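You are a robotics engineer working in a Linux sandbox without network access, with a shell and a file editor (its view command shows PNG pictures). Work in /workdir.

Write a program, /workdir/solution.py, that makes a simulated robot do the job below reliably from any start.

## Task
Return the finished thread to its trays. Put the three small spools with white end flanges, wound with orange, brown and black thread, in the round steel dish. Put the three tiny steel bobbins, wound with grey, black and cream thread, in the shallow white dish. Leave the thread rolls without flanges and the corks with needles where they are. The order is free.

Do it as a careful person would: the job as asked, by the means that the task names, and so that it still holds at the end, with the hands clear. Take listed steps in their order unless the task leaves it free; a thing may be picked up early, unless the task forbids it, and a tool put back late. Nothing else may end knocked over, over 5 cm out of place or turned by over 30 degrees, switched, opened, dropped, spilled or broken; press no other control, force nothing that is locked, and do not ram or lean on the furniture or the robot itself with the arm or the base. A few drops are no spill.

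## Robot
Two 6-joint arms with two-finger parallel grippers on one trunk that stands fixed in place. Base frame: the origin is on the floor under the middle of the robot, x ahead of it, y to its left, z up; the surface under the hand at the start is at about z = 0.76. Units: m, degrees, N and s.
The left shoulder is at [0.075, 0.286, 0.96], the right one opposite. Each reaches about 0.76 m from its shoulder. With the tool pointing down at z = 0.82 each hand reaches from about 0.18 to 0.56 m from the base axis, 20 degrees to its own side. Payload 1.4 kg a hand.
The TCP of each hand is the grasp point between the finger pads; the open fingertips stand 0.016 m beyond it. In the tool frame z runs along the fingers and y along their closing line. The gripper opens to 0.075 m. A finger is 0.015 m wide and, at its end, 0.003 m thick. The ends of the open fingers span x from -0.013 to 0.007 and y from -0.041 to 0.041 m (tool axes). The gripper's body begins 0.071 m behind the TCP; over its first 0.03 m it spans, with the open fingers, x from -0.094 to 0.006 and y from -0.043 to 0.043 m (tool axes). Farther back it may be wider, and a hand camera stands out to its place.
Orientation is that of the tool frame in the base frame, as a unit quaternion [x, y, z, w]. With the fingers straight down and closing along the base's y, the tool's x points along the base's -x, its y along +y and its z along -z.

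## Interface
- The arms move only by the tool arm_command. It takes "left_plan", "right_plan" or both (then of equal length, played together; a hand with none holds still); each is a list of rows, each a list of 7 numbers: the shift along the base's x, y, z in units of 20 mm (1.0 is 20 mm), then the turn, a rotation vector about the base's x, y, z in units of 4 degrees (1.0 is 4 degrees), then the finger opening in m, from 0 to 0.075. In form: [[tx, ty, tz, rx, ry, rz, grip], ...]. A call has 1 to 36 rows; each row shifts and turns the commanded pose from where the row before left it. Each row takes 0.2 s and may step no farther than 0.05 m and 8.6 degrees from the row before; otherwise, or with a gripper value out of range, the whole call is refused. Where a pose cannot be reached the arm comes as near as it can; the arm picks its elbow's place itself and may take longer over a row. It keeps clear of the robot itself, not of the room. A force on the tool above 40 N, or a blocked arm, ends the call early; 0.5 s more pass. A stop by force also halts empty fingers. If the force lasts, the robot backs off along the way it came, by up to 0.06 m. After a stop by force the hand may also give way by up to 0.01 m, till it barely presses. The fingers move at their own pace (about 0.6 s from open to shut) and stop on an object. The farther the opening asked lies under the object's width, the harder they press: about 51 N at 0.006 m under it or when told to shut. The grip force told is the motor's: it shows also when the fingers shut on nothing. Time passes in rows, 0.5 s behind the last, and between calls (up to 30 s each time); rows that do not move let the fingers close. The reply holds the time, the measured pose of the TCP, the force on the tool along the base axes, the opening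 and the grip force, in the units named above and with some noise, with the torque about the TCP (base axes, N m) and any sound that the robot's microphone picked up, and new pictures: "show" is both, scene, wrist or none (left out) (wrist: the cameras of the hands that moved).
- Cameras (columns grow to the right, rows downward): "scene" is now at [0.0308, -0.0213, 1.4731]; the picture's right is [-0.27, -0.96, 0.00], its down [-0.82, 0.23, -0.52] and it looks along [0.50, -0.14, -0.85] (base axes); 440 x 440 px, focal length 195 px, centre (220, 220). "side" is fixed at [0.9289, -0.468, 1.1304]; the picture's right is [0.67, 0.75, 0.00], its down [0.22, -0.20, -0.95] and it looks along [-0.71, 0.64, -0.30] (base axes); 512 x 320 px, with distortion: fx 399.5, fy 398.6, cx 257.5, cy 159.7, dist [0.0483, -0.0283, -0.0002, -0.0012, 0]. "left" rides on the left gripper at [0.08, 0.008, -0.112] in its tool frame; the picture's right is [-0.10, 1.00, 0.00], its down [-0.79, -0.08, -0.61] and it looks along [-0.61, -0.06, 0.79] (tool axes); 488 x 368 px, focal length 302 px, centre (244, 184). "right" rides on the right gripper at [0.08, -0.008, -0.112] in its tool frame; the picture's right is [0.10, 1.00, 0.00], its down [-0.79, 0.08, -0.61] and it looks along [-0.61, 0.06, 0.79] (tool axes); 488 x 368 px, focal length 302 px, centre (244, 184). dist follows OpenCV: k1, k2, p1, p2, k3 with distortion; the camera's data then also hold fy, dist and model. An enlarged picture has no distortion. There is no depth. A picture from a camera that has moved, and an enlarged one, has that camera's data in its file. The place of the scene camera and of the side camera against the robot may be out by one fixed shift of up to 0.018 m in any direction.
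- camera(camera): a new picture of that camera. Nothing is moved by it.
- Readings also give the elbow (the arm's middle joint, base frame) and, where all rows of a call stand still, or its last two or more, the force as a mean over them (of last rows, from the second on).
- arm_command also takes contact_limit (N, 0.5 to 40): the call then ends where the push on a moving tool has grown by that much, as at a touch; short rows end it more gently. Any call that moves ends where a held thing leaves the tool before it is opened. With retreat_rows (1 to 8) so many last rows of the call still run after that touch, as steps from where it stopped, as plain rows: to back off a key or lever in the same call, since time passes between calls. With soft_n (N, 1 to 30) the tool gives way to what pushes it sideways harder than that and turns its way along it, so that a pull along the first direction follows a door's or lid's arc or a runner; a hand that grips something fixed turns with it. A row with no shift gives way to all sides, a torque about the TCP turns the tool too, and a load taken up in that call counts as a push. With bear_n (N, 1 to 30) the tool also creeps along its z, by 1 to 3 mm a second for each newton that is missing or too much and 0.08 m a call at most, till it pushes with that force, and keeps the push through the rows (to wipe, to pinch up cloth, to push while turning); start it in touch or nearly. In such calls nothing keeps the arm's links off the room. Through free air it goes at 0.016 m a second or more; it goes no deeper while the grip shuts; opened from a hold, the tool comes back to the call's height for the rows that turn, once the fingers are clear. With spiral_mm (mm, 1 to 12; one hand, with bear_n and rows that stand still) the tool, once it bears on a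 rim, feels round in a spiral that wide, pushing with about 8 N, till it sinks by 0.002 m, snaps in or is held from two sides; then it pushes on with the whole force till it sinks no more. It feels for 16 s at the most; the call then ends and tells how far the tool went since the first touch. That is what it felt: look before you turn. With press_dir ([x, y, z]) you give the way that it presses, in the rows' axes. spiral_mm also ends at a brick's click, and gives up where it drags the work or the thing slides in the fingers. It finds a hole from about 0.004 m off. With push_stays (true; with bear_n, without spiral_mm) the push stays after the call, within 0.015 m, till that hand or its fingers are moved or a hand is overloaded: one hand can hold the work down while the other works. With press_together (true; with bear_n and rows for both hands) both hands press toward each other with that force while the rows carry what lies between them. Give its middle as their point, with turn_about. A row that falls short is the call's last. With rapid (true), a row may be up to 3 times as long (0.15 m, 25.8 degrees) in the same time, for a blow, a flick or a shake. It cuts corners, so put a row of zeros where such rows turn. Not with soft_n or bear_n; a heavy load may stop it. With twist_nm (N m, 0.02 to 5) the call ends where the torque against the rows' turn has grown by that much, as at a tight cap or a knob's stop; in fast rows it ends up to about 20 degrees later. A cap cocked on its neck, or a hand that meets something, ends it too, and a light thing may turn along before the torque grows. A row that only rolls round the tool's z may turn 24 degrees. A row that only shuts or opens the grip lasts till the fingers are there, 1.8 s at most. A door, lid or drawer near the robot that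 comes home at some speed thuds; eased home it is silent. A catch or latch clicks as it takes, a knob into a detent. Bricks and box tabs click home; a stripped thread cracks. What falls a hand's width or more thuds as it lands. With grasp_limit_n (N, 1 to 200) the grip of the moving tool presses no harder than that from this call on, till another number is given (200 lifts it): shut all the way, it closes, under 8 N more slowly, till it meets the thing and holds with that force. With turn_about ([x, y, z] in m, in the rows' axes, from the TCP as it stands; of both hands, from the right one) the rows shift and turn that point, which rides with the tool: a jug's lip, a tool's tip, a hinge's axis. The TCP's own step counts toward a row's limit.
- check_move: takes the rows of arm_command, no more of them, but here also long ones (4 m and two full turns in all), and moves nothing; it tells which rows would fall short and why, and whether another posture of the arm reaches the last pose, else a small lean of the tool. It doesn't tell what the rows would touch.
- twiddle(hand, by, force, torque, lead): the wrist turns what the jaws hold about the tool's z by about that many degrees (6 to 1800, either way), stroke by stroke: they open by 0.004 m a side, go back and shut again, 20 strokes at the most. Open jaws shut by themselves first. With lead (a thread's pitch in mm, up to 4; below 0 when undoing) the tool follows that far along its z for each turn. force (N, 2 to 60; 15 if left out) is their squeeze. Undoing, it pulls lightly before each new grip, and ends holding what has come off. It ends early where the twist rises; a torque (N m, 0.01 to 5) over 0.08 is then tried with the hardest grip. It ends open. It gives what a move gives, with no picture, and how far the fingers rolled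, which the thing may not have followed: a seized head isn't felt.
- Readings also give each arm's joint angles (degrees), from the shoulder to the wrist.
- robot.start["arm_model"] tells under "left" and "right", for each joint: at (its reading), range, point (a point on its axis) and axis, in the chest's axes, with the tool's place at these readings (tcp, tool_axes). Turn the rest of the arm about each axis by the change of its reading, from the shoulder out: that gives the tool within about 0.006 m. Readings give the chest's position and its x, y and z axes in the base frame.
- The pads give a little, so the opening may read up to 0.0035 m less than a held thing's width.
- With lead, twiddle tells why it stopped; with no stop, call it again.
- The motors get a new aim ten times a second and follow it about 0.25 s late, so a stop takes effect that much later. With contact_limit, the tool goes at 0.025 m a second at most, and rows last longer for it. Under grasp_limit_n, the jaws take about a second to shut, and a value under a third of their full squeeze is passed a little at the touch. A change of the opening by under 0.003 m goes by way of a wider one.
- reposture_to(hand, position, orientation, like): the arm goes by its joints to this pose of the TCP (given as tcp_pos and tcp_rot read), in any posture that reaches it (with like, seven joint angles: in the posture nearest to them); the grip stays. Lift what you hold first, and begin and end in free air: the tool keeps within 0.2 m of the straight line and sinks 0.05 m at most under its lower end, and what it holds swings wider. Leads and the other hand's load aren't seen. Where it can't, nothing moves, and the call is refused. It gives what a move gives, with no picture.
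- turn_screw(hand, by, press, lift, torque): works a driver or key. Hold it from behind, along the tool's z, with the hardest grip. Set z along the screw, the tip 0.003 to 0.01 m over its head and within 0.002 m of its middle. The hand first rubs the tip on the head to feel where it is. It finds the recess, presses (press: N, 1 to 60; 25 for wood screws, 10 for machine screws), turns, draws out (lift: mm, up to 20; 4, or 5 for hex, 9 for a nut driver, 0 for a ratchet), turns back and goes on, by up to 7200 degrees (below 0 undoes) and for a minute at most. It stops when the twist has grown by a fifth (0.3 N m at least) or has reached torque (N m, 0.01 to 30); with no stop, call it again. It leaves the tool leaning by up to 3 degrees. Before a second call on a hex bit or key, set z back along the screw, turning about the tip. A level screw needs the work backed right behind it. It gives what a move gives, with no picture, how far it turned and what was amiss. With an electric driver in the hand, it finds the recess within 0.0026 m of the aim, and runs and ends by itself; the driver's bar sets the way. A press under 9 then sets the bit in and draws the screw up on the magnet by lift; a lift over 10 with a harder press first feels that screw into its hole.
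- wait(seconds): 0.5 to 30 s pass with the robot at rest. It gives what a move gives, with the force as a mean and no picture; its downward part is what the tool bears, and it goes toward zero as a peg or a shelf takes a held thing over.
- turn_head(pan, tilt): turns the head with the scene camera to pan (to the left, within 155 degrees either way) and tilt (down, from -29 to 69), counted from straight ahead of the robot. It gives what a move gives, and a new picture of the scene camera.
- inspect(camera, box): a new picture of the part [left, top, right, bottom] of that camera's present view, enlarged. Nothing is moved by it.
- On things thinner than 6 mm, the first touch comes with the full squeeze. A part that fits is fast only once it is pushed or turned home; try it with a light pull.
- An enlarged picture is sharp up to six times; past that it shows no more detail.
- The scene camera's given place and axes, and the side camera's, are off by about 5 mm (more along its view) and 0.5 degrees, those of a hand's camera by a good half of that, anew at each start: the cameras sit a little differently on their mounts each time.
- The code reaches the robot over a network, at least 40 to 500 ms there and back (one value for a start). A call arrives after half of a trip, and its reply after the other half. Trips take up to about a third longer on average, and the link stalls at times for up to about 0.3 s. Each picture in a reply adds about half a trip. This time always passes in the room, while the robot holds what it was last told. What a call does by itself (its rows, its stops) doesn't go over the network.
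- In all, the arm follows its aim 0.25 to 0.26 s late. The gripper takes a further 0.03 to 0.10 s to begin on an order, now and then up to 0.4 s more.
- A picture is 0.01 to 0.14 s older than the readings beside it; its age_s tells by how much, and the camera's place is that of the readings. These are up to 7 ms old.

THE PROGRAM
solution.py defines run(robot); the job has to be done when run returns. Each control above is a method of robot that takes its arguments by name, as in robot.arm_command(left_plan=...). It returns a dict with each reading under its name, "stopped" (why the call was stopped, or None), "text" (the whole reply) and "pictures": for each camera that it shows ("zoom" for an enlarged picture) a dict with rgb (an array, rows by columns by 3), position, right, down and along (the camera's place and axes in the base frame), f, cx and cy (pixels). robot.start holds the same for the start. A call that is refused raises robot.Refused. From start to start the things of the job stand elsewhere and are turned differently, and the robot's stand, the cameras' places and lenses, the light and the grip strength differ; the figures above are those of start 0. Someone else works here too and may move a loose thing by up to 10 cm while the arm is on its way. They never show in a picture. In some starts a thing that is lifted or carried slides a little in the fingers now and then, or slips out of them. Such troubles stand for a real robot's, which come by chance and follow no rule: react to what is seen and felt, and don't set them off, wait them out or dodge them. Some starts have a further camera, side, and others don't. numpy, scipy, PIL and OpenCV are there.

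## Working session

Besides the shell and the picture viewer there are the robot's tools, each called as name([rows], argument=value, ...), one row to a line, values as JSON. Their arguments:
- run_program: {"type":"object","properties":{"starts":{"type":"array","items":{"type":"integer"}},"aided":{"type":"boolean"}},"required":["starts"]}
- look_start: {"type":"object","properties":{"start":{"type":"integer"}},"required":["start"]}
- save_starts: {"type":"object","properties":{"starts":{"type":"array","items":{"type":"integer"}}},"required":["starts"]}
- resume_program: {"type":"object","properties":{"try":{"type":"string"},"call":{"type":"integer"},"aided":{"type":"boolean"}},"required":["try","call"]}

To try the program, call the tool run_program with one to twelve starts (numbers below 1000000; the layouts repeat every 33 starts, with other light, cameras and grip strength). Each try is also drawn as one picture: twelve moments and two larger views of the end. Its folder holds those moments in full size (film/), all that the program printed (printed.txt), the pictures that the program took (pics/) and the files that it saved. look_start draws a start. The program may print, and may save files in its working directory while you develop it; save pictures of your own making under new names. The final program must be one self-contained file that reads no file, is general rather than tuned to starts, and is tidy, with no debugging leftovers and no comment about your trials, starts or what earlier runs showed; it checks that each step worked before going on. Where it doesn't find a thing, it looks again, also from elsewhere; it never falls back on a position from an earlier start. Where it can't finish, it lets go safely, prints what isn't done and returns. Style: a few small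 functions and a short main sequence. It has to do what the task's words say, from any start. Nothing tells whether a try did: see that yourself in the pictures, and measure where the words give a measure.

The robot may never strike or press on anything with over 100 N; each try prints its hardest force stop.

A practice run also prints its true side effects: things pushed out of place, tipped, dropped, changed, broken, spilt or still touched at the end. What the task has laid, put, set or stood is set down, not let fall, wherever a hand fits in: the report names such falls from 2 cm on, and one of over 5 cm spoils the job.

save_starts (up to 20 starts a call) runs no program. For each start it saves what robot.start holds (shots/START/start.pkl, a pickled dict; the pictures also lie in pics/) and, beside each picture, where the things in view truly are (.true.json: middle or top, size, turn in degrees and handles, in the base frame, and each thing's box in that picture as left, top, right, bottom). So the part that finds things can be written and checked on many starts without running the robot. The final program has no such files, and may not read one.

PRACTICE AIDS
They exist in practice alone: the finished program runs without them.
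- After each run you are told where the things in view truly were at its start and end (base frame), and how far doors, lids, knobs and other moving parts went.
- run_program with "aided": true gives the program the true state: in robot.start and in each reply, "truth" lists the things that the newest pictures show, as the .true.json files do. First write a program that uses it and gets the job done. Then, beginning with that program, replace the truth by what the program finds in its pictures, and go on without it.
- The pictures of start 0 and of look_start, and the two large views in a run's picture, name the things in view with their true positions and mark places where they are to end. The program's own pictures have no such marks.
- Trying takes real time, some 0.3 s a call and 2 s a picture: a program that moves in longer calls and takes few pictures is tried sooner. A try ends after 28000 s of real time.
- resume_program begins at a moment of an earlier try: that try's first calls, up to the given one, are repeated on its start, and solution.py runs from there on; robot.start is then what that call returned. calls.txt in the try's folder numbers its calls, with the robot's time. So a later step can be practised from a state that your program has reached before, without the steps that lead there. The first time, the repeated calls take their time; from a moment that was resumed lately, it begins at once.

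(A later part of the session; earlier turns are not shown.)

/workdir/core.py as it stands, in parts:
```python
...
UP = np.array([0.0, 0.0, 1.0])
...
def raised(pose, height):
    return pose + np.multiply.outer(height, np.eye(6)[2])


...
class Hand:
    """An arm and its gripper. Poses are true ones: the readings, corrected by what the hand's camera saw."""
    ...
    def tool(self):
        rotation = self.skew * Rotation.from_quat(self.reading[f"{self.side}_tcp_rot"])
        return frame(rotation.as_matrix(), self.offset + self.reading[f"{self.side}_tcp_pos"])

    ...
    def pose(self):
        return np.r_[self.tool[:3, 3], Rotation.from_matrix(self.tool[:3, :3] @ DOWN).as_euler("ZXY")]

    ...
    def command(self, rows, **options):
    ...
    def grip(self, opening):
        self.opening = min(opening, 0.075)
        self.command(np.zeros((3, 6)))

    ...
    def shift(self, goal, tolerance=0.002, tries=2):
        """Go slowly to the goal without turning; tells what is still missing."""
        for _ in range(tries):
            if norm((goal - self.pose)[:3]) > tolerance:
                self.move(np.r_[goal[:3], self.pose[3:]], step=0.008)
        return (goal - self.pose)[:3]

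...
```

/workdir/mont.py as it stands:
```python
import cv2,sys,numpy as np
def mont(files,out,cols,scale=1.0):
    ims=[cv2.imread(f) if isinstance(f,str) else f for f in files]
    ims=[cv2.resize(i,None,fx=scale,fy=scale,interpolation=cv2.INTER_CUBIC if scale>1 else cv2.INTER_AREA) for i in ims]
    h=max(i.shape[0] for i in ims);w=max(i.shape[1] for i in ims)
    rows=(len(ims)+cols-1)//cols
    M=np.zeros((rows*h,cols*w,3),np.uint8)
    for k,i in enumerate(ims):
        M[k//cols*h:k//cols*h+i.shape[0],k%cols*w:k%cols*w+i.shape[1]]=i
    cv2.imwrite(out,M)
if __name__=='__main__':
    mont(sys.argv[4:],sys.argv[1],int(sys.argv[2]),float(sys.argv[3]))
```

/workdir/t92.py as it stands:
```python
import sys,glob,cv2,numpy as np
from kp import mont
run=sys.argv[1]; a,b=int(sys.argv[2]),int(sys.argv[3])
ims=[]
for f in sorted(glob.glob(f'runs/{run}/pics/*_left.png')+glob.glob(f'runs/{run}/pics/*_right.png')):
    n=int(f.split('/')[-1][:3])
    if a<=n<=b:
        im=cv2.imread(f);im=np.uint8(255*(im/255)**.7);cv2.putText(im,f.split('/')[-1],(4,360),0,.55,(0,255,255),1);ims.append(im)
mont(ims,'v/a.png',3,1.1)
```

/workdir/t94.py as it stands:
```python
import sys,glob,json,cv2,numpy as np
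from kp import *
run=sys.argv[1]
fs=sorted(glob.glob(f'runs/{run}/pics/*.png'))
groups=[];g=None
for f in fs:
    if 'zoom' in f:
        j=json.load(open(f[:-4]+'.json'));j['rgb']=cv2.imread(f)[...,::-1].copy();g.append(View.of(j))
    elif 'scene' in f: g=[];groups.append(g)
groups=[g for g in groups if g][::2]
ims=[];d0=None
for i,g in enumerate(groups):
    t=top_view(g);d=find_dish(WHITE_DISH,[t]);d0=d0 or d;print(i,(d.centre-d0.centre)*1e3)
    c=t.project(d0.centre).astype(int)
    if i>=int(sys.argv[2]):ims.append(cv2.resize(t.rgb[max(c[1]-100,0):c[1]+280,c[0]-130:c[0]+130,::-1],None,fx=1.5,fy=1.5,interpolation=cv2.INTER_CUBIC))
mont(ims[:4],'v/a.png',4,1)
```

```bash
cd /workdir && python3 t94.py 053_start903385 5 && cp v/a.png v/b.png && python3 t92.py 053_start903385 277 295; sed -n 250,275p runs/053_start903385/calls.txt | tr '\n' ';'
```

```text
0 [0. 0. 0.]
1 [ 0.1  0.  -0. ]
2 [ 0.2  0.  -0. ]
3 [ 0.2 -0.   0. ]
4 [ 0.2 -0.1 -0.1]
5 [ 0.2 -0.1 -0. ]
6 [-0.1 -0.1 -0. ]
7 [ 8.  -1.1  0. ]
8 [-1.2  0.  -0. ]
9 [ 9.6 -3.5  0. ]
250 664.4 s arm_command;251 665.4 s arm_command;252 672.7 s arm_command;253 675.5 s arm_command;254 678.2 s arm_command;255 681.2 s arm_command;256 685.9 s arm_command;257 688.7 s arm_command;258 696.7 s arm_command;259 698.0 s arm_command;260 700.6 s arm_command;261 701.6 s arm_command;262 705.6 s arm_command;263 706.7 s arm_command;264 710.5 s arm_command;265 714.2 s arm_command;266 717.4 s arm_command;267 724.5 s arm_command;268 726.8 s turn_head;269 727.2 s inspect;270 727.7 s inspect;271 728.2 s inspect;272 728.7 s inspect;273 729.2 s inspect;274 729.7 s inspect;275 730.1 s inspect;
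```

View /workdir/v/a.png

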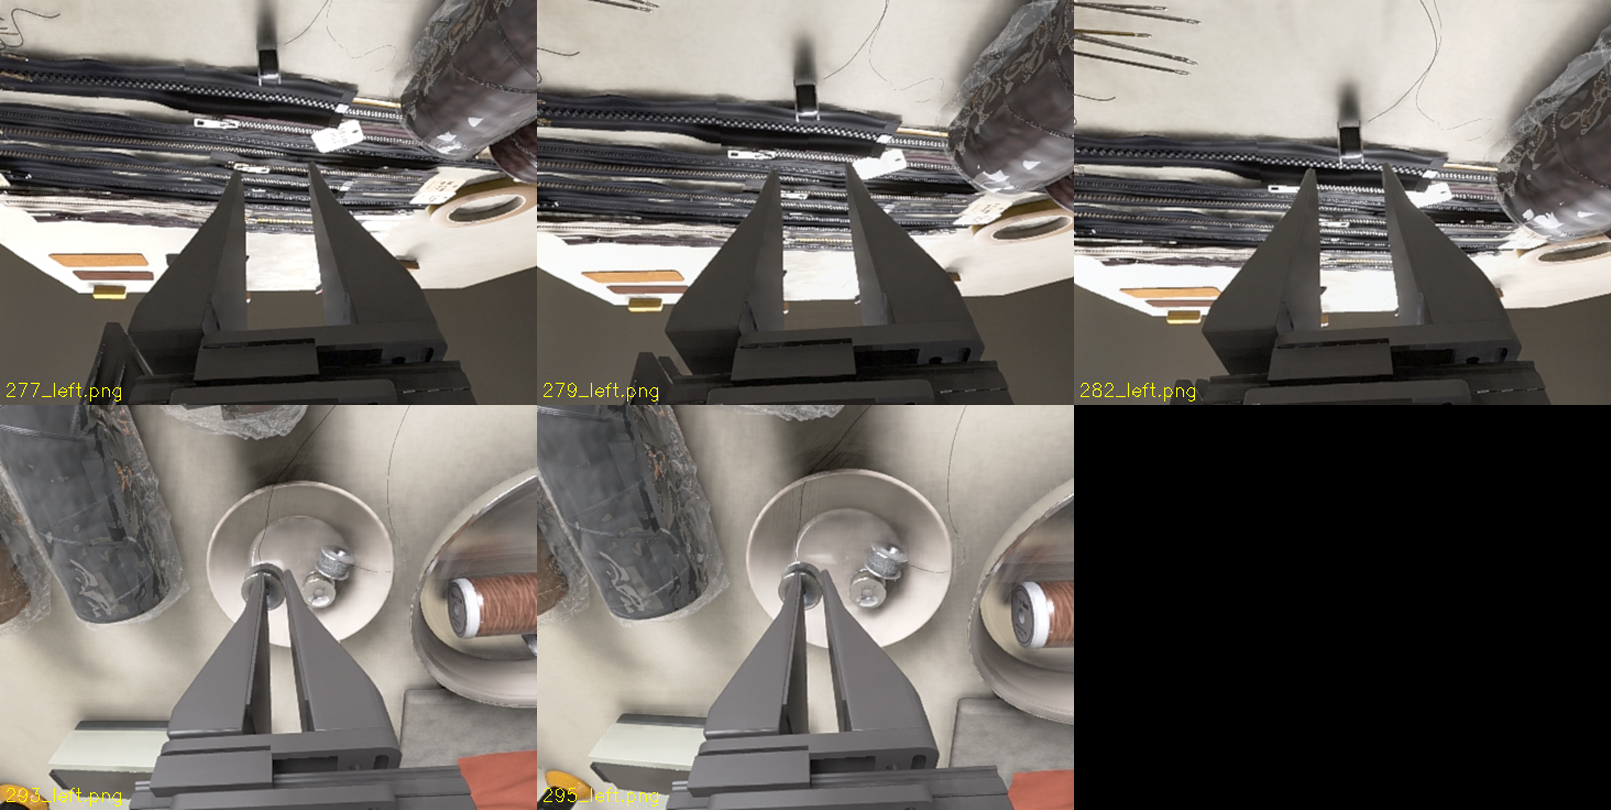

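View /workdir/v/b.png

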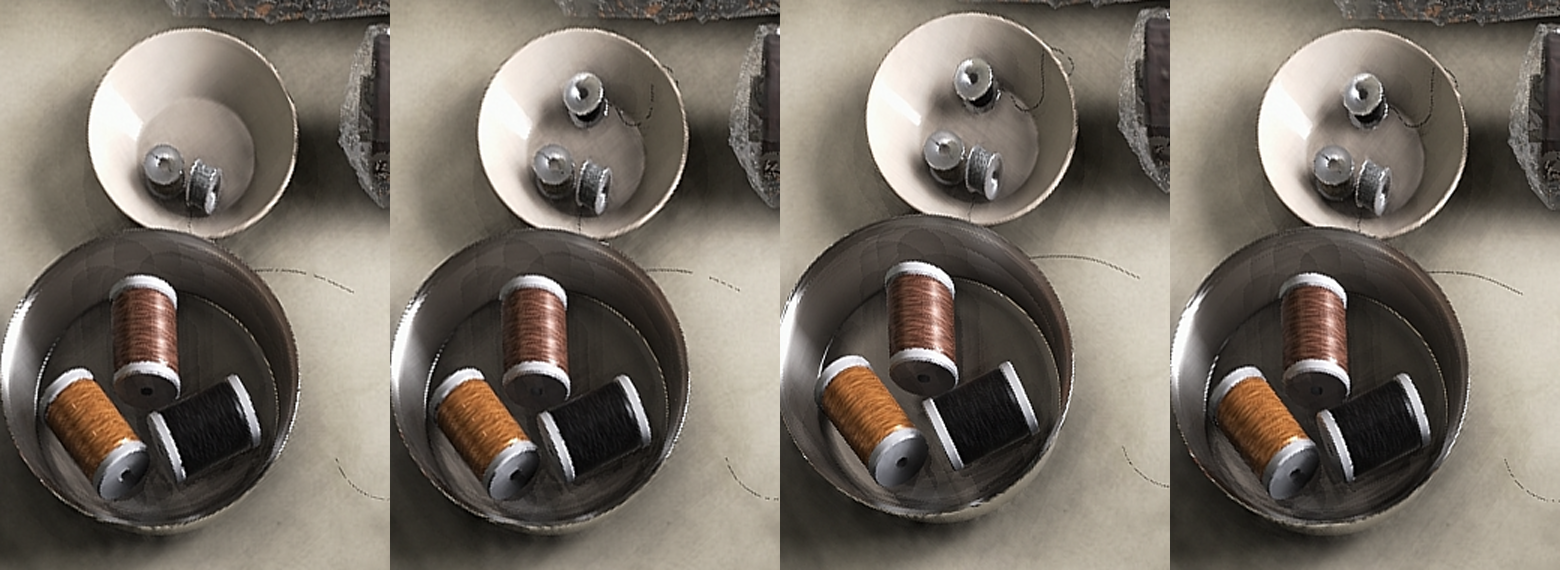

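```bash
cd /workdir && cat > solution.py <<'E'
import numpy as np
def run(robot):
    r=robot.start
    print({k:v for k,v in r.items() if k.startswith('left')})
    r=robot.camera(camera='left')
    print([(t['name'],t['centre'],t.get('yaw'),t.get('tilt')) for t in r['truth'] if t['name'] in('bobbin','button dish')])
    robot.inspect(camera='left',box=[150,90,338,230])
E
```

```text
(no output)
```

resume_program(try="053_start903385", call=256, aided=true)

```text
start 903385: the program ran to its end; ended at 687 s after 2 calls; force stops 0; side effects: bobbin black is still touched; picture: runs/060_start903385/film.png
truly, at the start (base frame, m): thread spool middle [0.332, -0.003, 0.777], turned -96.0 degrees; bobbin dish middle [0.405, 0.13, 0.781], turned -90.0 degrees; thread spool middle [0.476, 0.002, 0.777], turned -94.0 degrees; thread spool middle [0.411, -0.003, 0.777], turned -96.0 degrees; bobbin middle [0.477, -0.106, 0.77], turned -86.0 degrees; button dish middle [0.54, 0.11, 0.772], turned -90.0 degrees; bobbin middle [0.441, -0.104, 0.77], turned -75.0 degrees; bobbin middle [0.377, -0.094, 0.766], turned 178.0 degrees; sewing needle middle [0.296, -0.111, 0.787], turned 56.0 degrees; sewing needle middle [0.291, -0.102, 0.785], turned 57.0 degrees; sewing needle middle [0.294, -0.116, 0.781], turned 56.0 degrees; sewing needle middle [0.289, -0.121, 0.779], turned 57.0 degrees; sewing needle middle [0.295, -0.108, 0.78], turned 56.0 degrees; sewing needle middle [0.294, -0.098, 0.777], turned 57.0 degrees; sewing needle middle [0.289, -0.112, 0.774], turned 57.0 degrees; sewing needle middle [0.293, -0.103, 0.772], turned 57.0 degrees
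truly, at the end (base frame, m): thread spool middle [0.382, 0.159, 0.791], turned -53.0 degrees; bobbin dish middle [0.405, 0.13, 0.781], turned -90.0 degrees; thread spool middle [0.429, 0.134, 0.791], turned -88.0 degrees; thread spool middle [0.385, 0.104, 0.791], turned -162.0 degrees; bobbin middle [0.518, 0.104, 0.778], turned -24.0 degrees; button dish middle [0.54, 0.11, 0.772], turned -90.0 degrees; bobbin middle [0.436, -0.109, 0.819], turned -12.0 degrees; bobbin middle [0.529, 0.125, 0.774], turned -134.0 degrees; thread end middle [0.432, -0.102, 0.771]; zip tape middle [0.423, -0.134, 0.764], turned to 0.8 degrees (shut 0.0, open 100.0); thread end middle [0.462, -0.055, 0.76]; zip pull middle [0.453, -0.147, 0.765], turned to -0.0 degrees (shut 0.0, open 165.0); zip tape middle [0.476, -0.134, 0.764], turned to -0.2 degrees (shut 0.0, open 100.0); zip tape middle [0.429, -0.147, 0.761], turned to -0.0 degrees (shut 0.0, open 100.0); zip tape middle [0.443, -0.161, 0.763], turned to 1.2 degrees (shut 0.0, open 100.0); tape-edged zip middle [0.483, -0.143, 0.761], turned -90.0 degrees
truly, parts that move: zip tape turns from 0 (shut) to 100 (open) degrees: 0 at the start, 0 to 0 on the way, 0 at the end; zip tape turns from 0 (shut) to 100 (open) degrees: -0 at the start, -0 to -0 on the way, -0 at the end; zip tape turns from 0 (shut) to 100 (open) degrees: -0 at the start, -0 to -0 on the way, -0 at the end; zip tape turns from 0 (shut) to 100 (open) degrees: 0 at the start, 0 to 0 on the way, 0 at the end; zip tape turns from 0 (shut) to 100 (open) degrees: -0 at the start, -0 to -0 on the way, -0 at the end; zip tape turns from 0 (shut) to 100 (open) degrees: 0 at the start, 0 to 0 on the way, 0 at the end; zip tape turns from 0 (shut) to 100 (open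) degrees: -0 at the start, -0 to -0 on the way, -0 at the end; zip tape turns from 0 (shut) to 100 (open) degrees: 0.8 at the start, 0.8 to 0.8 on the way, 0.8 at the end
{'left_tcp_pos': [0.4351, -0.1087, 0.842], 'left_tcp_rot': [0.585, 0.767, -0.146, 0.218], 'left_force': [4.9, -4.3, 0.4], 'left_ft_torque': [0.0, 0.04, -0.05], 'left_gripper_width': 0.0086, 'left_finger_force': 19.6, 'left_joint angles': [45.6, 52.4, 0.0, 62.2, 37.4, 77.3, -25.9], 'left_elbow': [0.2187, 0.1399, 1.1228], "left joints allow a turn about the tool's z of": [90.0, -150.0]}
[('bobbin', [0.518, 0.104, 0.778], -24.0, 90), ('button dish', [0.54, 0.11, 0.772], -90.0, 0), ('bobbin', [0.436, -0.108, 0.819], -11.0, 149), ('bobbin', [0.529, 0.125, 0.774], -134.0, 0)]
```

resume_program(try="053_start903385", call=255, aided=true)

```text
start 903385: the program ran to its end; ended at 682 s after 2 calls; force stops 0; side effects: bobbin black is still touched; picture: runs/061_start903385/film.png
truly, at the start (base frame, m): thread spool middle [0.332, -0.003, 0.777], turned -96.0 degrees; bobbin dish middle [0.405, 0.13, 0.781], turned -90.0 degrees; thread spool middle [0.476, 0.002, 0.777], turned -94.0 degrees; thread spool middle [0.411, -0.003, 0.777], turned -96.0 degrees; bobbin middle [0.477, -0.106, 0.77], turned -86.0 degrees; button dish middle [0.54, 0.11, 0.772], turned -90.0 degrees; bobbin middle [0.441, -0.104, 0.77], turned -75.0 degrees; bobbin middle [0.377, -0.094, 0.766], turned 178.0 degrees; sewing needle middle [0.296, -0.111, 0.787], turned 56.0 degrees; sewing needle middle [0.291, -0.102, 0.785], turned 57.0 degrees; sewing needle middle [0.294, -0.116, 0.781], turned 56.0 degrees; sewing needle middle [0.289, -0.121, 0.779], turned 57.0 degrees; sewing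 needle middle [0.295, -0.108, 0.78], turned 56.0 degrees; sewing needle middle [0.294, -0.098, 0.777], turned 57.0 degrees; sewing needle middle [0.289, -0.112, 0.774], turned 57.0 degrees; sewing needle middle [0.293, -0.103, 0.772], turned 57.0 degrees
truly, at the end (base frame, m): thread spool middle [0.382, 0.159, 0.791], turned -53.0 degrees; bobbin dish middle [0.405, 0.13, 0.781], turned -90.0 degrees; thread spool middle [0.429, 0.134, 0.791], turned -88.0 degrees; thread spool middle [0.385, 0.104, 0.791], turned -162.0 degrees; bobbin middle [0.518, 0.104, 0.778], turned -24.0 degrees; button dish middle [0.54, 0.11, 0.772], turned -90.0 degrees; bobbin middle [0.439, -0.11, 0.773], turned -9.0 degrees; bobbin middle [0.529, 0.125, 0.774], turned -134.0 degrees; thread end middle [0.441, -0.099, 0.76]; zip tape middle [0.423, -0.134, 0.764], turned to 0.8 degrees (shut 0.0, open 100.0); thread end middle [0.462, -0.055, 0.76]; zip pull middle [0.453, -0.147, 0.765], turned to -0.0 degrees (shut 0.0, open 165.0); zip tape middle [0.476, -0.134, 0.764], turned to -0.2 degrees (shut 0.0, open 100.0); zip tape middle [0.429, -0.147, 0.761], turned to -0.0 degrees (shut 0.0, open 100.0); tape-edged zip middle [0.483, -0.143, 0.761], turned -90.0 degrees; thread end middle [0.503, -0.098, 0.76]
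truly, parts that move: zip tape turns from 0 (shut) to 100 (open) degrees: 0 at the start, 0 to 0 on the way, 0 at the end; zip tape turns from 0 (shut) to 100 (open) degrees: -0 at the start, -0 to -0 on the way, -0 at the end; zip tape turns from 0 (shut) to 100 (open) degrees: -0 at the start, -0 to -0 on the way, -0 at the end; zip tape turns from 0 (shut) to 100 (open) degrees: 0 at the start, 0 to 0 on the way, 0 at the end; zip tape turns from 0 (shut) to 100 (open) degrees: -0 at the start, -0 to -0 on the way, -0 at the end; zip tape turns from 0 (shut) to 100 (open) degrees: 0 at the start, 0 to 0 on the way, 0 at the end; zip tape turns from 0 (shut) to 100 (open) degrees: -0 at the start, -0 to -0 on the way, -0 at the end; zip tape turns from 0 (shut) to 100 (open) degrees: 0.8 at the start, 0.8 to 0.8 on the way, 0.8 at the end
{'left_tcp_pos': [0.4376, -0.1101, 0.7953], 'left_tcp_rot': [0.585, 0.765, -0.146, 0.225], 'left_force': [1.3, -0.9, 1.0], 'left_mean force': [-0.28, 0.09, -0.01], 'left_ft_torque': [-0.01, 0.0, -0.01], 'left_gripper_width': 0.0092, 'left_finger_force': 19.9, 'left_joint angles': [45.6, 55.7, 0.0, 67.3, 28.3, 77.4, -26.0], 'left_elbow': [0.2286, 0.1314, 1.1085], "left joints allow a turn about the tool's z of": [90.0, -150.0]}
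[('bobbin', [0.518, 0.104, 0.778], -24.0, 90), ('button dish', [0.54, 0.11, 0.772], -90.0, 0), ('bobbin', [0.439, -0.11, 0.773], -9.0, 146), ('bobbin', [0.529, 0.125, 0.774], -134.0, 0)]
```

resume_program(try="053_start903385", call=254, aided=true)

```text
start 903385: the program ran to its end; ended at 679 s after 2 calls; force stops 0; side effects: none; picture: runs/062_start903385/film.png
truly, at the start (base frame, m): thread spool middle [0.332, -0.003, 0.777], turned -96.0 degrees; bobbin dish middle [0.405, 0.13, 0.781], turned -90.0 degrees; thread spool middle [0.476, 0.002, 0.777], turned -94.0 degrees; thread spool middle [0.411, -0.003, 0.777], turned -96.0 degrees; bobbin middle [0.477, -0.106, 0.77], turned -86.0 degrees; button dish middle [0.54, 0.11, 0.772], turned -90.0 degrees; bobbin middle [0.441, -0.104, 0.77], turned -75.0 degrees; bobbin middle [0.377, -0.094, 0.766], turned 178.0 degrees; sewing needle middle [0.296, -0.111, 0.787], turned 56.0 degrees; sewing needle middle [0.291, -0.102, 0.785], turned 57.0 degrees; sewing needle middle [0.294, -0.116, 0.781], turned 56.0 degrees; sewing needle middle [0.289, -0.121, 0.779], turned 57.0 degrees; sewing needle middle [0.295, -0.108, 0.78], turned 56.0 degrees; sewing needle middle [0.294, -0.098, 0.777], turned 57.0 degrees; sewing needle middle [0.289, -0.112, 0.774], turned 57.0 degrees; sewing needle middle [0.293, -0.103, 0.772], turned 57.0 degrees
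truly, at the end (base frame, m): thread spool middle [0.382, 0.159, 0.791], turned -53.0 degrees; bobbin dish middle [0.405, 0.13, 0.781], turned -90.0 degrees; thread spool middle [0.429, 0.134, 0.791], turned -88.0 degrees; thread spool middle [0.385, 0.104, 0.791], turned -162.0 degrees; bobbin middle [0.518, 0.104, 0.778], turned -24.0 degrees; button dish middle [0.54, 0.11, 0.772], turned -90.0 degrees; bobbin middle [0.441, -0.104, 0.77], turned -75.0 degrees; bobbin middle [0.529, 0.125, 0.774], turned -134.0 degrees; zip tape middle [0.423, -0.134, 0.764], turned to 0.8 degrees (shut 0.0, open 100.0); thread end middle [0.448, -0.053, 0.76]; thread end middle [0.462, -0.055, 0.76]; zip tape middle [0.429, -0.147, 0.761], turned to -0.0 degrees (shut 0.0, open 100.0); zip pull middle [0.453, -0.147, 0.765], turned to -0.0 degrees (shut 0.0, open 165.0); zip tape middle [0.476, -0.134, 0.764], turned to -0.2 degrees (shut 0.0, open 100.0); zip tape middle [0.443, -0.161, 0.763], turned to 1.2 degrees (shut 0.0, open 100.0); tape-edged zip middle [0.483, -0.143, 0.761], turned -90.0 degrees
truly, parts that move: zip tape turns from 0 (shut) to 100 (open) degrees: 0 at the start, 0 to 0 on the way, 0 at the end; zip tape turns from 0 (shut) to 100 (open) degrees: -0 at the start, -0 to -0 on the way, -0 at the end; zip tape turns from 0 (shut) to 100 (open) degrees: -0 at the start, -0 to -0 on the way, -0 at the end; zip tape turns from 0 (shut) to 100 (open) degrees: 0 at the start, 0 to 0 on the way, 0 at the end; zip tape turns from 0 (shut) to 100 (open) degrees: -0 at the start, -0 to -0 on the way, -0 at the end; zip tape turns from 0 (shut) to 100 (open) degrees: 0 at the start, 0 to 0 on the way, 0 at the end; zip tape turns from 0 (shut) to 100 (open)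 degrees: -0 at the start, -0 to -0 on the way, -0 at the end; zip tape turns from 0 (shut) to 100 (open) degrees: 0.8 at the start, 0.8 to 0.8 on the way, 0.8 at the end
{'left_tcp_pos': [0.435, -0.1085, 0.7893], 'left_tcp_rot': [0.585, 0.766, -0.148, 0.219], 'left_force': [-1.9, 1.9, -0.3], 'left_ft_torque': [-0.05, -0.03, -0.02], 'left_gripper_width': 0.0298, 'left_finger_force': 0.0, 'left_joint angles': [45.6, 56.1, 0.0, 67.8, 28.0, 77.2, -26.0], 'left_elbow': [0.2257, 0.1329, 1.1088], "left joints allow a turn about the tool's z of": [90.0, -150.0]}
[('bobbin', [0.518, 0.104, 0.778], -24.0, 90), ('button dish', [0.54, 0.11, 0.772], -90.0, 0), ('bobbin', [0.441, -0.104, 0.77], -75.0, 90), ('bobbin', [0.529, 0.125, 0.774], -134.0, 0)]
```

```bash
cd /workdir && python3 - <<'E'
import glob,cv2,numpy as np
from mont import mont
ims=[]
for k in('right','zoom'):
    for r in('062','061','060'):
        f=sorted(glob.glob(f'runs/{r}_start903385/pics/*_{k.replace("right","left")}.png'))[-1];im=cv2.imread(f);im=np.uint8(255*(im/255)**.6);ims.append(cv2.resize(im,(600,450)))
mont(ims,'v/a.png',3,1)
E
```

```text
(no output)
```

View /workdir/v/a.png

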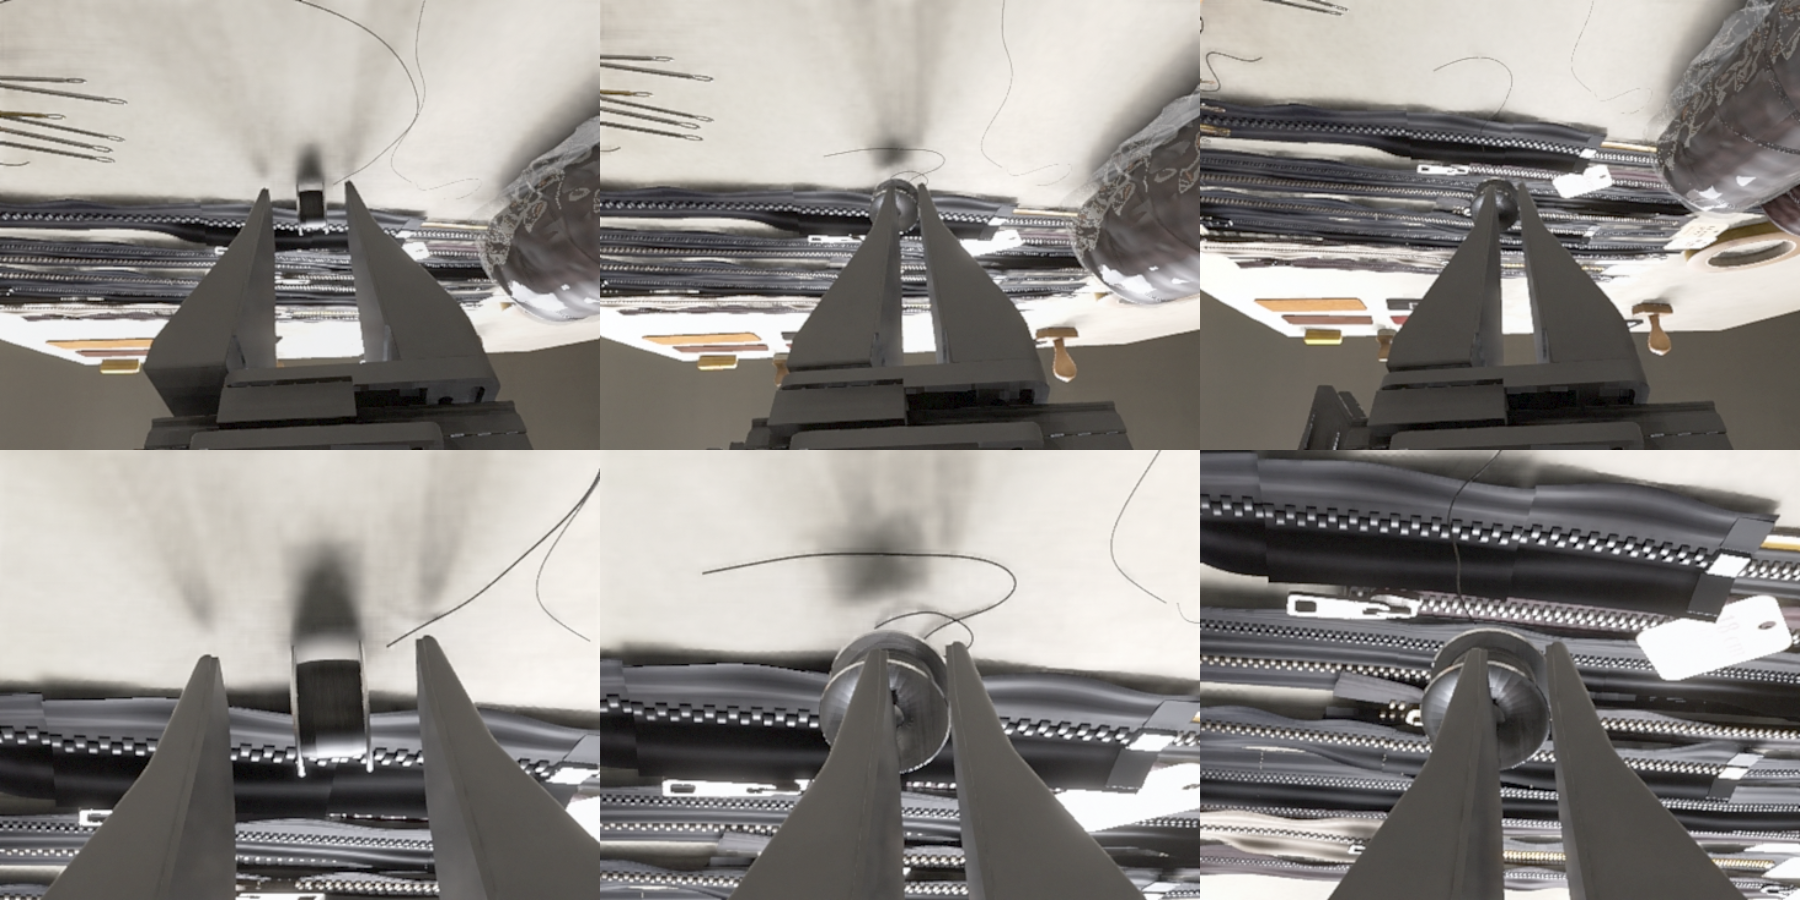

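```bash
cd /workdir && cat > rig1.py <<'E'

import os,time
np.set_printoptions(precision=1,suppress=True,linewidth=200)
def bare_hand(robot,side):
    h=Hand.__new__(Hand);h.robot,h.side,h.reading=robot,side,robot.start
    h.shoulder=np.array([.06,.3 if side=='left' else -.3,.96]);h.offset,h.skew=np.zeros(3),Rotation.identity()
    h.opening,h.load,h.sticky=h.width,None,False
    return h
def run(robot):
    rng=np.random.default_rng(int.from_bytes(os.urandom(4),'little'));time.sleep(rng.uniform(0,.5))
    h=bare_hand(robot,'left');p0=h.pose;b0=np.array([0.441,-0.104,0.77]);b=b0;out=open('o.txt','w')
    for i in range(N):
        if i:
            g=p0+np.r_[(b-b0)*[1,1,0]+h.tool[:3,1]*rng.uniform(-.004,.004)+UP*DZ(i,rng),0,0,0]
            h.shift(raised(g,.01),tries=1);h.shift(g,tries=1)
        p=h.pose;h.grip(0);w,f=h.width,h.reading['left_finger_force'];dz=h.pose[2]-p[2]
        h.grip(0.03);h.command(np.zeros((1,6)),show='wrist')
        T=[t for t in h.reading['truth'] if t['name']=='bobbin' and t['centre'][1]<0]
        E=[t['centre'] for t in h.reading['truth'] if t['name']=='thread end']
        rel=(p-p0)[:3]-(b-b0)
        print(i,'side %.1f z %.1f'%(rel@h.tool[:3,1]*1e3,rel[2]*1e3),'w',w,f,'dz %.1f'%(dz*1e3),[(t['centre'],t['yaw'],t['tilt']) for t in T],E[:3],file=out,flush=True)
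        if not T or abs(T[0]['tilt']-90)>20: break
        b=np.array(T[0]['centre'])
N=30
def DZ(i,rng): return 0.003-i*0.0004
E
cat core.py rig1.py > solution.py
```

```text
(no output)
```

resume_program(try="053_start903385", call=254, aided=true)

```text
start 903385: the program ran to its end; ended at 1008 s after 148 calls; force stops 0; side effects: thread black is still touched; picture: runs/063_start903385/film.png
truly, at the start (base frame, m): thread spool middle [0.332, -0.003, 0.777], turned -96.0 degrees; bobbin dish middle [0.405, 0.13, 0.781], turned -90.0 degrees; thread spool middle [0.476, 0.002, 0.777], turned -94.0 degrees; thread spool middle [0.411, -0.003, 0.777], turned -96.0 degrees; bobbin middle [0.477, -0.106, 0.77], turned -86.0 degrees; button dish middle [0.54, 0.11, 0.772], turned -90.0 degrees; bobbin middle [0.441, -0.104, 0.77], turned -75.0 degrees; bobbin middle [0.377, -0.094, 0.766], turned 178.0 degrees; sewing needle middle [0.296, -0.111, 0.787], turned 56.0 degrees; sewing needle middle [0.291, -0.102, 0.785], turned 57.0 degrees; sewing needle middle [0.294, -0.116, 0.781], turned 56.0 degrees; sewing needle middle [0.289, -0.121, 0.779], turned 57.0 degrees; sewing needle middle [0.295, -0.108, 0.78], turned 56.0 degrees; sewing needle middle [0.294, -0.098, 0.777], turned 57.0 degrees; sewing needle middle [0.289, -0.112, 0.774], turned 57.0 degrees; sewing needle middle [0.293, -0.103, 0.772], turned 57.0 degrees
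truly, at the end (base frame, m): thread spool middle [0.382, 0.159, 0.791], turned -53.0 degrees; bobbin dish middle [0.405, 0.13, 0.781], turned -90.0 degrees; thread spool middle [0.429, 0.134, 0.791], turned -88.0 degrees; thread spool middle [0.385, 0.104, 0.791], turned -162.0 degrees; bobbin middle [0.518, 0.104, 0.778], turned -24.0 degrees; button dish middle [0.54, 0.11, 0.772], turned -90.0 degrees; bobbin middle [0.45, -0.11, 0.77], turned 107.0 degrees; bobbin middle [0.529, 0.125, 0.774], turned -134.0 degrees; thread end middle [0.439, -0.094, 0.761]; thread end middle [0.461, -0.071, 0.76]; zip tape middle [0.423, -0.134, 0.764], turned to 0.4 degrees (shut 0.0, open 100.0); zip tape middle [0.477, -0.134, 0.764], turned to 0.8 degrees (shut 0.0, open 100.0); zip pull middle [0.454, -0.147, 0.765], turned to -0.0 degrees (shut 0.0, open 165.0); zip tape middle [0.429, -0.147, 0.761], turned to -0.0 degrees (shut 0.0, open 100.0); thread end middle [0.503, -0.098, 0.76]; tape-edged zip middle [0.483, -0.143, 0.761], turned -90.0 degrees
truly, parts that move: zip tape turns from 0 (shut) to 100 (open) degrees: 0.8 at the start, -0.2 to 0.8 on the way, 0.4 at the end; zip tape turns from 0 (shut) to 100 (open) degrees: -0 at the start, -0 to -0 on the way, -0 at the end; zip pull turns from 0 (shut) to 165 (open) degrees: -0 at the start, -0 to -0 on the way, -0 at the end; zip tape turns from 0 (shut) to 100 (open) degrees: -0.2 at the start, -0.2 to -0 on the way, 0 at the end; zip tape turns from 0 (shut) to 100 (open) degrees: 1.2 at the start, 1.2 to 1.2 on the way, 1.2 at the end; zip slider slides from 0 (shut) to 179 (open) mm: 0 at the start, 0 to 0 on the way, 0 at the end; zip pull turns from 0 (shut) to 165 (open) degrees: -0 at the start, -0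 to -0 on the way, -0 at the end; zip pull turns from 0 (shut) to 165 (open) degrees: -0 at the start, -0 to -0 on the way, -0 at the end
```

```bash
cd /workdir && cat runs/063*/o.txt
```

```text
0 side 0.0 z 0.0 w 0.011 26.8 dz 1.6 [([0.442, -0.102, 0.77], -76.0, 90)] [[0.449, -0.056, 0.761], [0.463, -0.055, 0.76]]
1 side -2.7 z 6.8 w 0.0106 24.2 dz 0.0 [([0.439, -0.105, 0.77], -74.0, 90)] [[0.449, -0.057, 0.76], [0.465, -0.055, 0.76]]
2 side -2.4 z 4.2 w 0.0111 24.8 dz 0.1 [([0.437, -0.106, 0.77], -74.0, 90)] [[0.448, -0.058, 0.76], [0.465, -0.056, 0.76]]
3 side -3.3 z 5.5 w 0.0108 5.8 dz -0.5 [([0.434, -0.107, 0.77], -74.0, 90)] [[0.442, -0.06, 0.76], [0.465, -0.056, 0.76]]
4 side -1.9 z 6.4 w 0.011 25.0 dz 0.8 [([0.433, -0.107, 0.77], -74.0, 90)] [[0.443, -0.061, 0.76], [0.465, -0.056, 0.76]]
5 side 4.5 z 5.7 w 0.0109 24.0 dz 0.0 [([0.436, -0.107, 0.77], -74.0, 90)] [[0.445, -0.06, 0.76], [0.465, -0.056, 0.76]]
6 side 3.5 z 6.2 w 0.0109 23.7 dz 0.1 [([0.439, -0.107, 0.77], -74.0, 90)] [[0.445, -0.06, 0.76], [0.465, -0.056, 0.76]]
7 side -1.5 z 3.3 w 0.011 25.2 dz -0.3 [([0.438, -0.107, 0.77], -74.0, 90)] [[0.442, -0.081, 0.76], [0.465, -0.056, 0.76]]
8 side -2.1 z 5.8 w 0.0106 25.8 dz 0.8 [([0.436, -0.108, 0.77], -74.0, 90)] [[0.445, -0.071, 0.76], [0.465, -0.056, 0.76]]
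9 side -1.3 z 4.4 w 0.011 25.5 dz 0.1 [([0.435, -0.109, 0.771], -73.0, 90)] [[0.445, -0.071, 0.76], [0.465, -0.056, 0.76]]
10 side -2.7 z 0.7 w 0.011 23.9 dz -0.4 [([0.432, -0.11, 0.77], 106.0, 90)] [[0.447, -0.07, 0.76], [0.465, -0.056, 0.76]]
11 side 2.1 z 1.9 w 0.0109 24.6 dz 1.0 [([0.433, -0.11, 0.77], 106.0, 90)] [[0.431, -0.064, 0.76], [0.465, -0.056, 0.76]]
12 side -2.4 z 2.6 w 0.0111 24.4 dz -0.8 [([0.431, -0.11, 0.77], 106.0, 90)] [[0.431, -0.064, 0.76], [0.465, -0.056, 0.76]]
13 side -1.7 z -1.1 w 0.011 25.0 dz 0.0 [([0.429, -0.11, 0.77], 106.0, 90)] [[0.43, -0.064, 0.76], [0.465, -0.056, 0.76]]
14 side 1.2 z 2.9 w 0.0113 6.7 dz -0.1 [([0.43, -0.11, 0.77], 106.0, 90)] [[0.432, -0.064, 0.76], [0.465, -0.056, 0.76]]
15 side 3.2 z -0.5 w 0.0113 24.8 dz 0.0 [([0.432, -0.109, 0.77], 106.0, 90)] [[0.432, -0.064, 0.76], [0.465, -0.056, 0.76]]
16 side -1.5 z 0.7 w 0.011 25.7 dz 0.4 [([0.432, -0.11, 0.77], 107.0, 90)] [[0.431, -0.064, 0.76], [0.465, -0.056, 0.76]]
17 side 1.5 z -0.7 w 0.0112 5.5 dz 0.1 [([0.433, -0.11, 0.77], 106.0, 90)] [[0.429, -0.064, 0.76], [0.465, -0.056, 0.76]]
18 side 3.3 z -1.7 w 0.0111 23.4 dz 0.0 [([0.444, -0.107, 0.77], 103.0, 90)] [[0.443, -0.071, 0.76], [0.466, -0.055, 0.76]]
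19 side 2.4 z -1.9 w 0.0113 5.5 dz -0.4 [([0.452, -0.105, 0.77], 104.0, 90)] [[0.441, -0.076, 0.76], [0.466, -0.055, 0.76]]
20 side -2.8 z -2.2 w 0.0112 5.8 dz 0.3 [([0.449, -0.11, 0.77], 106.0, 90)] [[0.443, -0.073, 0.761], [0.466, -0.055, 0.76], [0.503, -0.098, 0.76]]
21 side 0.2 z -2.0 w 0.011 5.8 dz 0.0 [([0.45, -0.11, 0.77], 106.0, 90)] [[0.445, -0.073, 0.761], [0.466, -0.055, 0.76], [0.503, -0.098, 0.76]]
22 side 2.8 z -2.1 w 0.0108 20.6 dz 0.2 [([0.461, -0.107, 0.771], 111.0, 88)] [[0.434, -0.093, 0.76], [0.466, -0.055, 0.76], [0.503, -0.098, 0.76]]
23 side -0.1 z -3.3 w 0.011 8.2 dz -0.1 [([0.456, -0.106, 0.771], 109.0, 90)] [[0.447, -0.085, 0.761], [0.464, -0.066, 0.76], [0.503, -0.098, 0.76]]
24 side 0.6 z -2.9 w 0.0112 5.7 dz -0.5 [([0.455, -0.105, 0.77], 107.0, 90)] [[0.443, -0.092, 0.761], [0.464, -0.066, 0.76], [0.503, -0.098, 0.76]]
25 side -0.9 z -2.1 w 0.0113 5.5 dz 0.0 [([0.453, -0.105, 0.77], 107.0, 90)] [[0.443, -0.092, 0.761], [0.464, -0.066, 0.76], [0.503, -0.098, 0.76]]
26 side 3.6 z -1.7 w 0.011 5.4 dz -0.2 [([0.455, -0.104, 0.77], 106.0, 90)] [[0.444, -0.093, 0.761], [0.464, -0.066, 0.76], [0.503, -0.098, 0.76]]
27 side 2.9 z -2.3 w 0.011 24.5 dz 0.1 [([0.456, -0.104, 0.77], 106.0, 90)] [[0.444, -0.093, 0.761], [0.464, -0.066, 0.76], [0.503, -0.098, 0.76]]
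28 side -1.7 z -2.0 w 0.0111 5.7 dz -0.4 [([0.452, -0.105, 0.77], 107.0, 90)] [[0.443, -0.094, 0.761], [0.461, -0.071, 0.76], [0.503, -0.098, 0.76]]
29 side -0.8 z -2.4 w 0.0113 5.9 dz -0.1 [([0.45, -0.111, 0.77], 107.0, 90)] [[0.439, -0.094, 0.761], [0.461, -0.071, 0.76], [0.503, -0.098, 0.76]]
```

```bash
cd /workdir && cat > solution.py <<'E'
import numpy as np
def run(robot):
    out=open('o.txt','w')
    def c(w,n,lim):
        r=robot.arm_command(left_plan=[[0,0,0,0,0,0,w]]*n,grasp_limit_n=lim);return r['time_s'],r['left_gripper_width'],r['left_finger_force']
    for lim in (8,8,8,7.9,7.9,7.9,7,7,7,5,5,5,3,3):
        t0=c(0.03,3,lim)[0]
        L=[c(0,3,lim),c(0,1,lim),c(0,1,lim),c(0,3,lim),c(0.0156,1,lim),c(0.0156,1,lim)]
        print(lim,[(round(t-t0,1),w,f) for t,w,f in L],file=out,flush=True)
E
```

```text
(no output)
```

resume_program(try="053_start903385", call=254)

```text
start 903385: the program ran to its end; ended at 820 s after 98 calls; force stops 0; side effects: none; picture: runs/064_start903385/film.png
truly, at the start (base frame, m): thread spool middle [0.332, -0.003, 0.777], turned -96.0 degrees; bobbin dish middle [0.405, 0.13, 0.781], turned -90.0 degrees; thread spool middle [0.476, 0.002, 0.777], turned -94.0 degrees; thread spool middle [0.411, -0.003, 0.777], turned -96.0 degrees; bobbin middle [0.477, -0.106, 0.77], turned -86.0 degrees; button dish middle [0.54, 0.11, 0.772], turned -90.0 degrees; bobbin middle [0.441, -0.104, 0.77], turned -75.0 degrees; bobbin middle [0.377, -0.094, 0.766], turned 178.0 degrees; sewing needle middle [0.296, -0.111, 0.787], turned 56.0 degrees; sewing needle middle [0.291, -0.102, 0.785], turned 57.0 degrees; sewing needle middle [0.294, -0.116, 0.781], turned 56.0 degrees; sewing needle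 middle [0.289, -0.121, 0.779], turned 57.0 degrees; sewing needle middle [0.295, -0.108, 0.78], turned 56.0 degrees; sewing needle middle [0.294, -0.098, 0.777], turned 57.0 degrees; sewing needle middle [0.289, -0.112, 0.774], turned 57.0 degrees; sewing needle middle [0.293, -0.103, 0.772], turned 57.0 degrees
truly, at the end (base frame, m): thread spool middle [0.382, 0.159, 0.791], turned -53.0 degrees; bobbin dish middle [0.405, 0.13, 0.781], turned -90.0 degrees; thread spool middle [0.429, 0.134, 0.791], turned -88.0 degrees; thread spool middle [0.385, 0.104, 0.791], turned -162.0 degrees; bobbin middle [0.518, 0.104, 0.778], turned -24.0 degrees; button dish middle [0.54, 0.11, 0.772], turned -90.0 degrees; bobbin middle [0.442, -0.111, 0.77], turned -121.0 degrees; bobbin middle [0.529, 0.125, 0.774], turned -134.0 degrees; thread end middle [0.442, -0.095, 0.761]; zip tape middle [0.423, -0.136, 0.765], turned to 1.7 degrees (shut 0.0, open 100.0); thread end middle [0.462, -0.055, 0.76]; zip tape middle [0.429, -0.147, 0.761], turned to -0.0 degrees (shut 0.0, open 100.0); zip tape middle [0.476, -0.137, 0.765], turned to -3.0 degrees (shut 0.0, open 100.0); tape-edged zip middle [0.483, -0.143, 0.761], turned -90.0 degrees; zip tape middle [0.443, -0.162, 0.763], turned to 1.5 degrees (shut 0.0, open 100.0); thread end middle [0.503, -0.098, 0.76]
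truly, parts that move: zip tape turns from 0 (shut) to 100 (open) degrees: 0.8 at the start, 0.3 to 0.8 on the way, 0.8 at the end; zip tape turns from 0 (shut) to 100 (open) degrees: -0 at the start, -0 to -0 on the way, -0 at the end; zip pull turns from 0 (shut) to 165 (open) degrees: -0 at the start, -0 to -0 on the way, -0 at the end; zip tape turns from 0 (shut) to 100 (open) degrees: -0.2 at the start, -0.3 to -0.1 on the way, -0.3 at the end; zip tape turns from 0 (shut) to 100 (open) degrees: 1.2 at the start, 1.2 to 1.5 on the way, 1.5 at the end; zip tape turns from 0 (shut) to 100 (open) degrees: 0.4 at the start, 0.4 to 0.7 on the way, 0.5 at the end; zip tape turns from 0 (shut) to 100 (open) degrees: 1.7 at the start, 1.7 to 1.7 on the way, 1.7 at the end; zip tape turns from 0 (shut) to 100 (open) degrees: -3 at the start, -3 to -3 on the way, -3 at the end
```

```bash
cd /workdir && cat runs/064*/o.txt; grep -ho "grasp_limit_n=[A-Za-z0-9_.]*" core_v*.py runs/00*/solution.py runs/01*/solution.py | sort | uniq -c
```

```text
8 [(2.9, 0.011, 23.8), (3.9, 0.011, 24.0), (4.9, 0.011, 23.8), (6.4, 0.011, 24.2), (7.6, 0.0158, 0.1), (8.6, 0.0158, 0.0)]
8 [(2.8, 0.0109, 23.6), (3.8, 0.0109, 24.3), (4.8, 0.0109, 23.8), (6.3, 0.0109, 24.3), (7.5, 0.0157, 0.0), (8.5, 0.0157, 0.0)]
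8 [(2.8, 0.0109, 24.9), (3.8, 0.0109, 24.3), (4.9, 0.0109, 24.8), (6.3, 0.0109, 24.8), (7.5, 0.0157, 0.1), (8.6, 0.0157, 0.0)]
7.9 [(2.8, 0.0109, 23.5), (3.8, 0.0109, 24.1), (4.8, 0.0109, 23.6), (6.3, 0.0109, 24.5), (7.4, 0.016, 0.0), (8.5, 0.016, 0.1)]
7.9 [(2.8, 0.0111, 24.5), (3.8, 0.0111, 24.6), (4.9, 0.0111, 24.3), (6.3, 0.0111, 24.6), (7.4, 0.0157, 0.1), (8.4, 0.0157, 0.0)]
7.9 [(2.9, 0.0106, 24.5), (3.9, 0.0106, 24.3), (4.9, 0.0106, 24.9), (6.3, 0.0106, 24.5), (7.4, 0.0162, 0.1), (8.4, 0.0162, 0.0)]
7 [(2.9, 0.0107, 24.5), (3.9, 0.0107, 24.6), (5.0, 0.0107, 24.9), (6.4, 0.0107, 24.4), (7.4, 0.0156, 0.1), (8.4, 0.0156, 0.0)]
7 [(3.3, 0.0113, 6.5), (4.3, 0.0113, 6.3), (5.4, 0.0113, 6.3), (6.8, 0.0113, 6.4), (8.0, 0.016, 0.1), (9.0, 0.016, 0.0)]
7 [(2.8, 0.0107, 24.2), (3.8, 0.0107, 23.2), (4.8, 0.0107, 23.4), (6.3, 0.0107, 23.9), (7.3, 0.0157, 0.1), (8.3, 0.0157, 0.0)]
5 [(2.8, 0.0105, 25.0), (3.9, 0.0105, 24.5), (4.9, 0.0105, 23.9), (6.3, 0.0105, 24.5), (7.6, 0.0156, 0.1), (8.6, 0.0156, 0.1)]
5 [(2.8, 0.0107, 23.7), (3.8, 0.0107, 24.2), (4.9, 0.0107, 24.3), (6.3, 0.0107, 24.3), (7.3, 0.0161, 0.0), (8.3, 0.0161, 0.0)]
5 [(2.8, 0.0107, 23.8), (3.9, 0.0107, 23.7), (4.9, 0.0107, 23.9), (6.3, 0.0107, 24.2), (7.3, 0.0156, 0.0), (8.3, 0.0156, 0.1)]
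3 [(3.2, 0.0109, 6.5), (4.2, 0.0109, 6.1), (5.2, 0.0109, 6.0), (6.6, 0.0109, 6.1), (7.8, 0.0161, 0.0), (8.8, 0.0161, 0.0)]
3 [(2.8, 0.0111, 24.0), (3.9, 0.0111, 24.1), (4.9, 0.0111, 24.0), (6.3, 0.0111, 23.8), (7.6, 0.0158, 0.1), (8.6, 0.0158, 0.0)]
     25 grasp_limit_n=20
      1 grasp_limit_n=200
      1 grasp_limit_n=3
      4 grasp_limit_n=4
     41 grasp_limit_n=8
      1 grasp_limit_n=force
```

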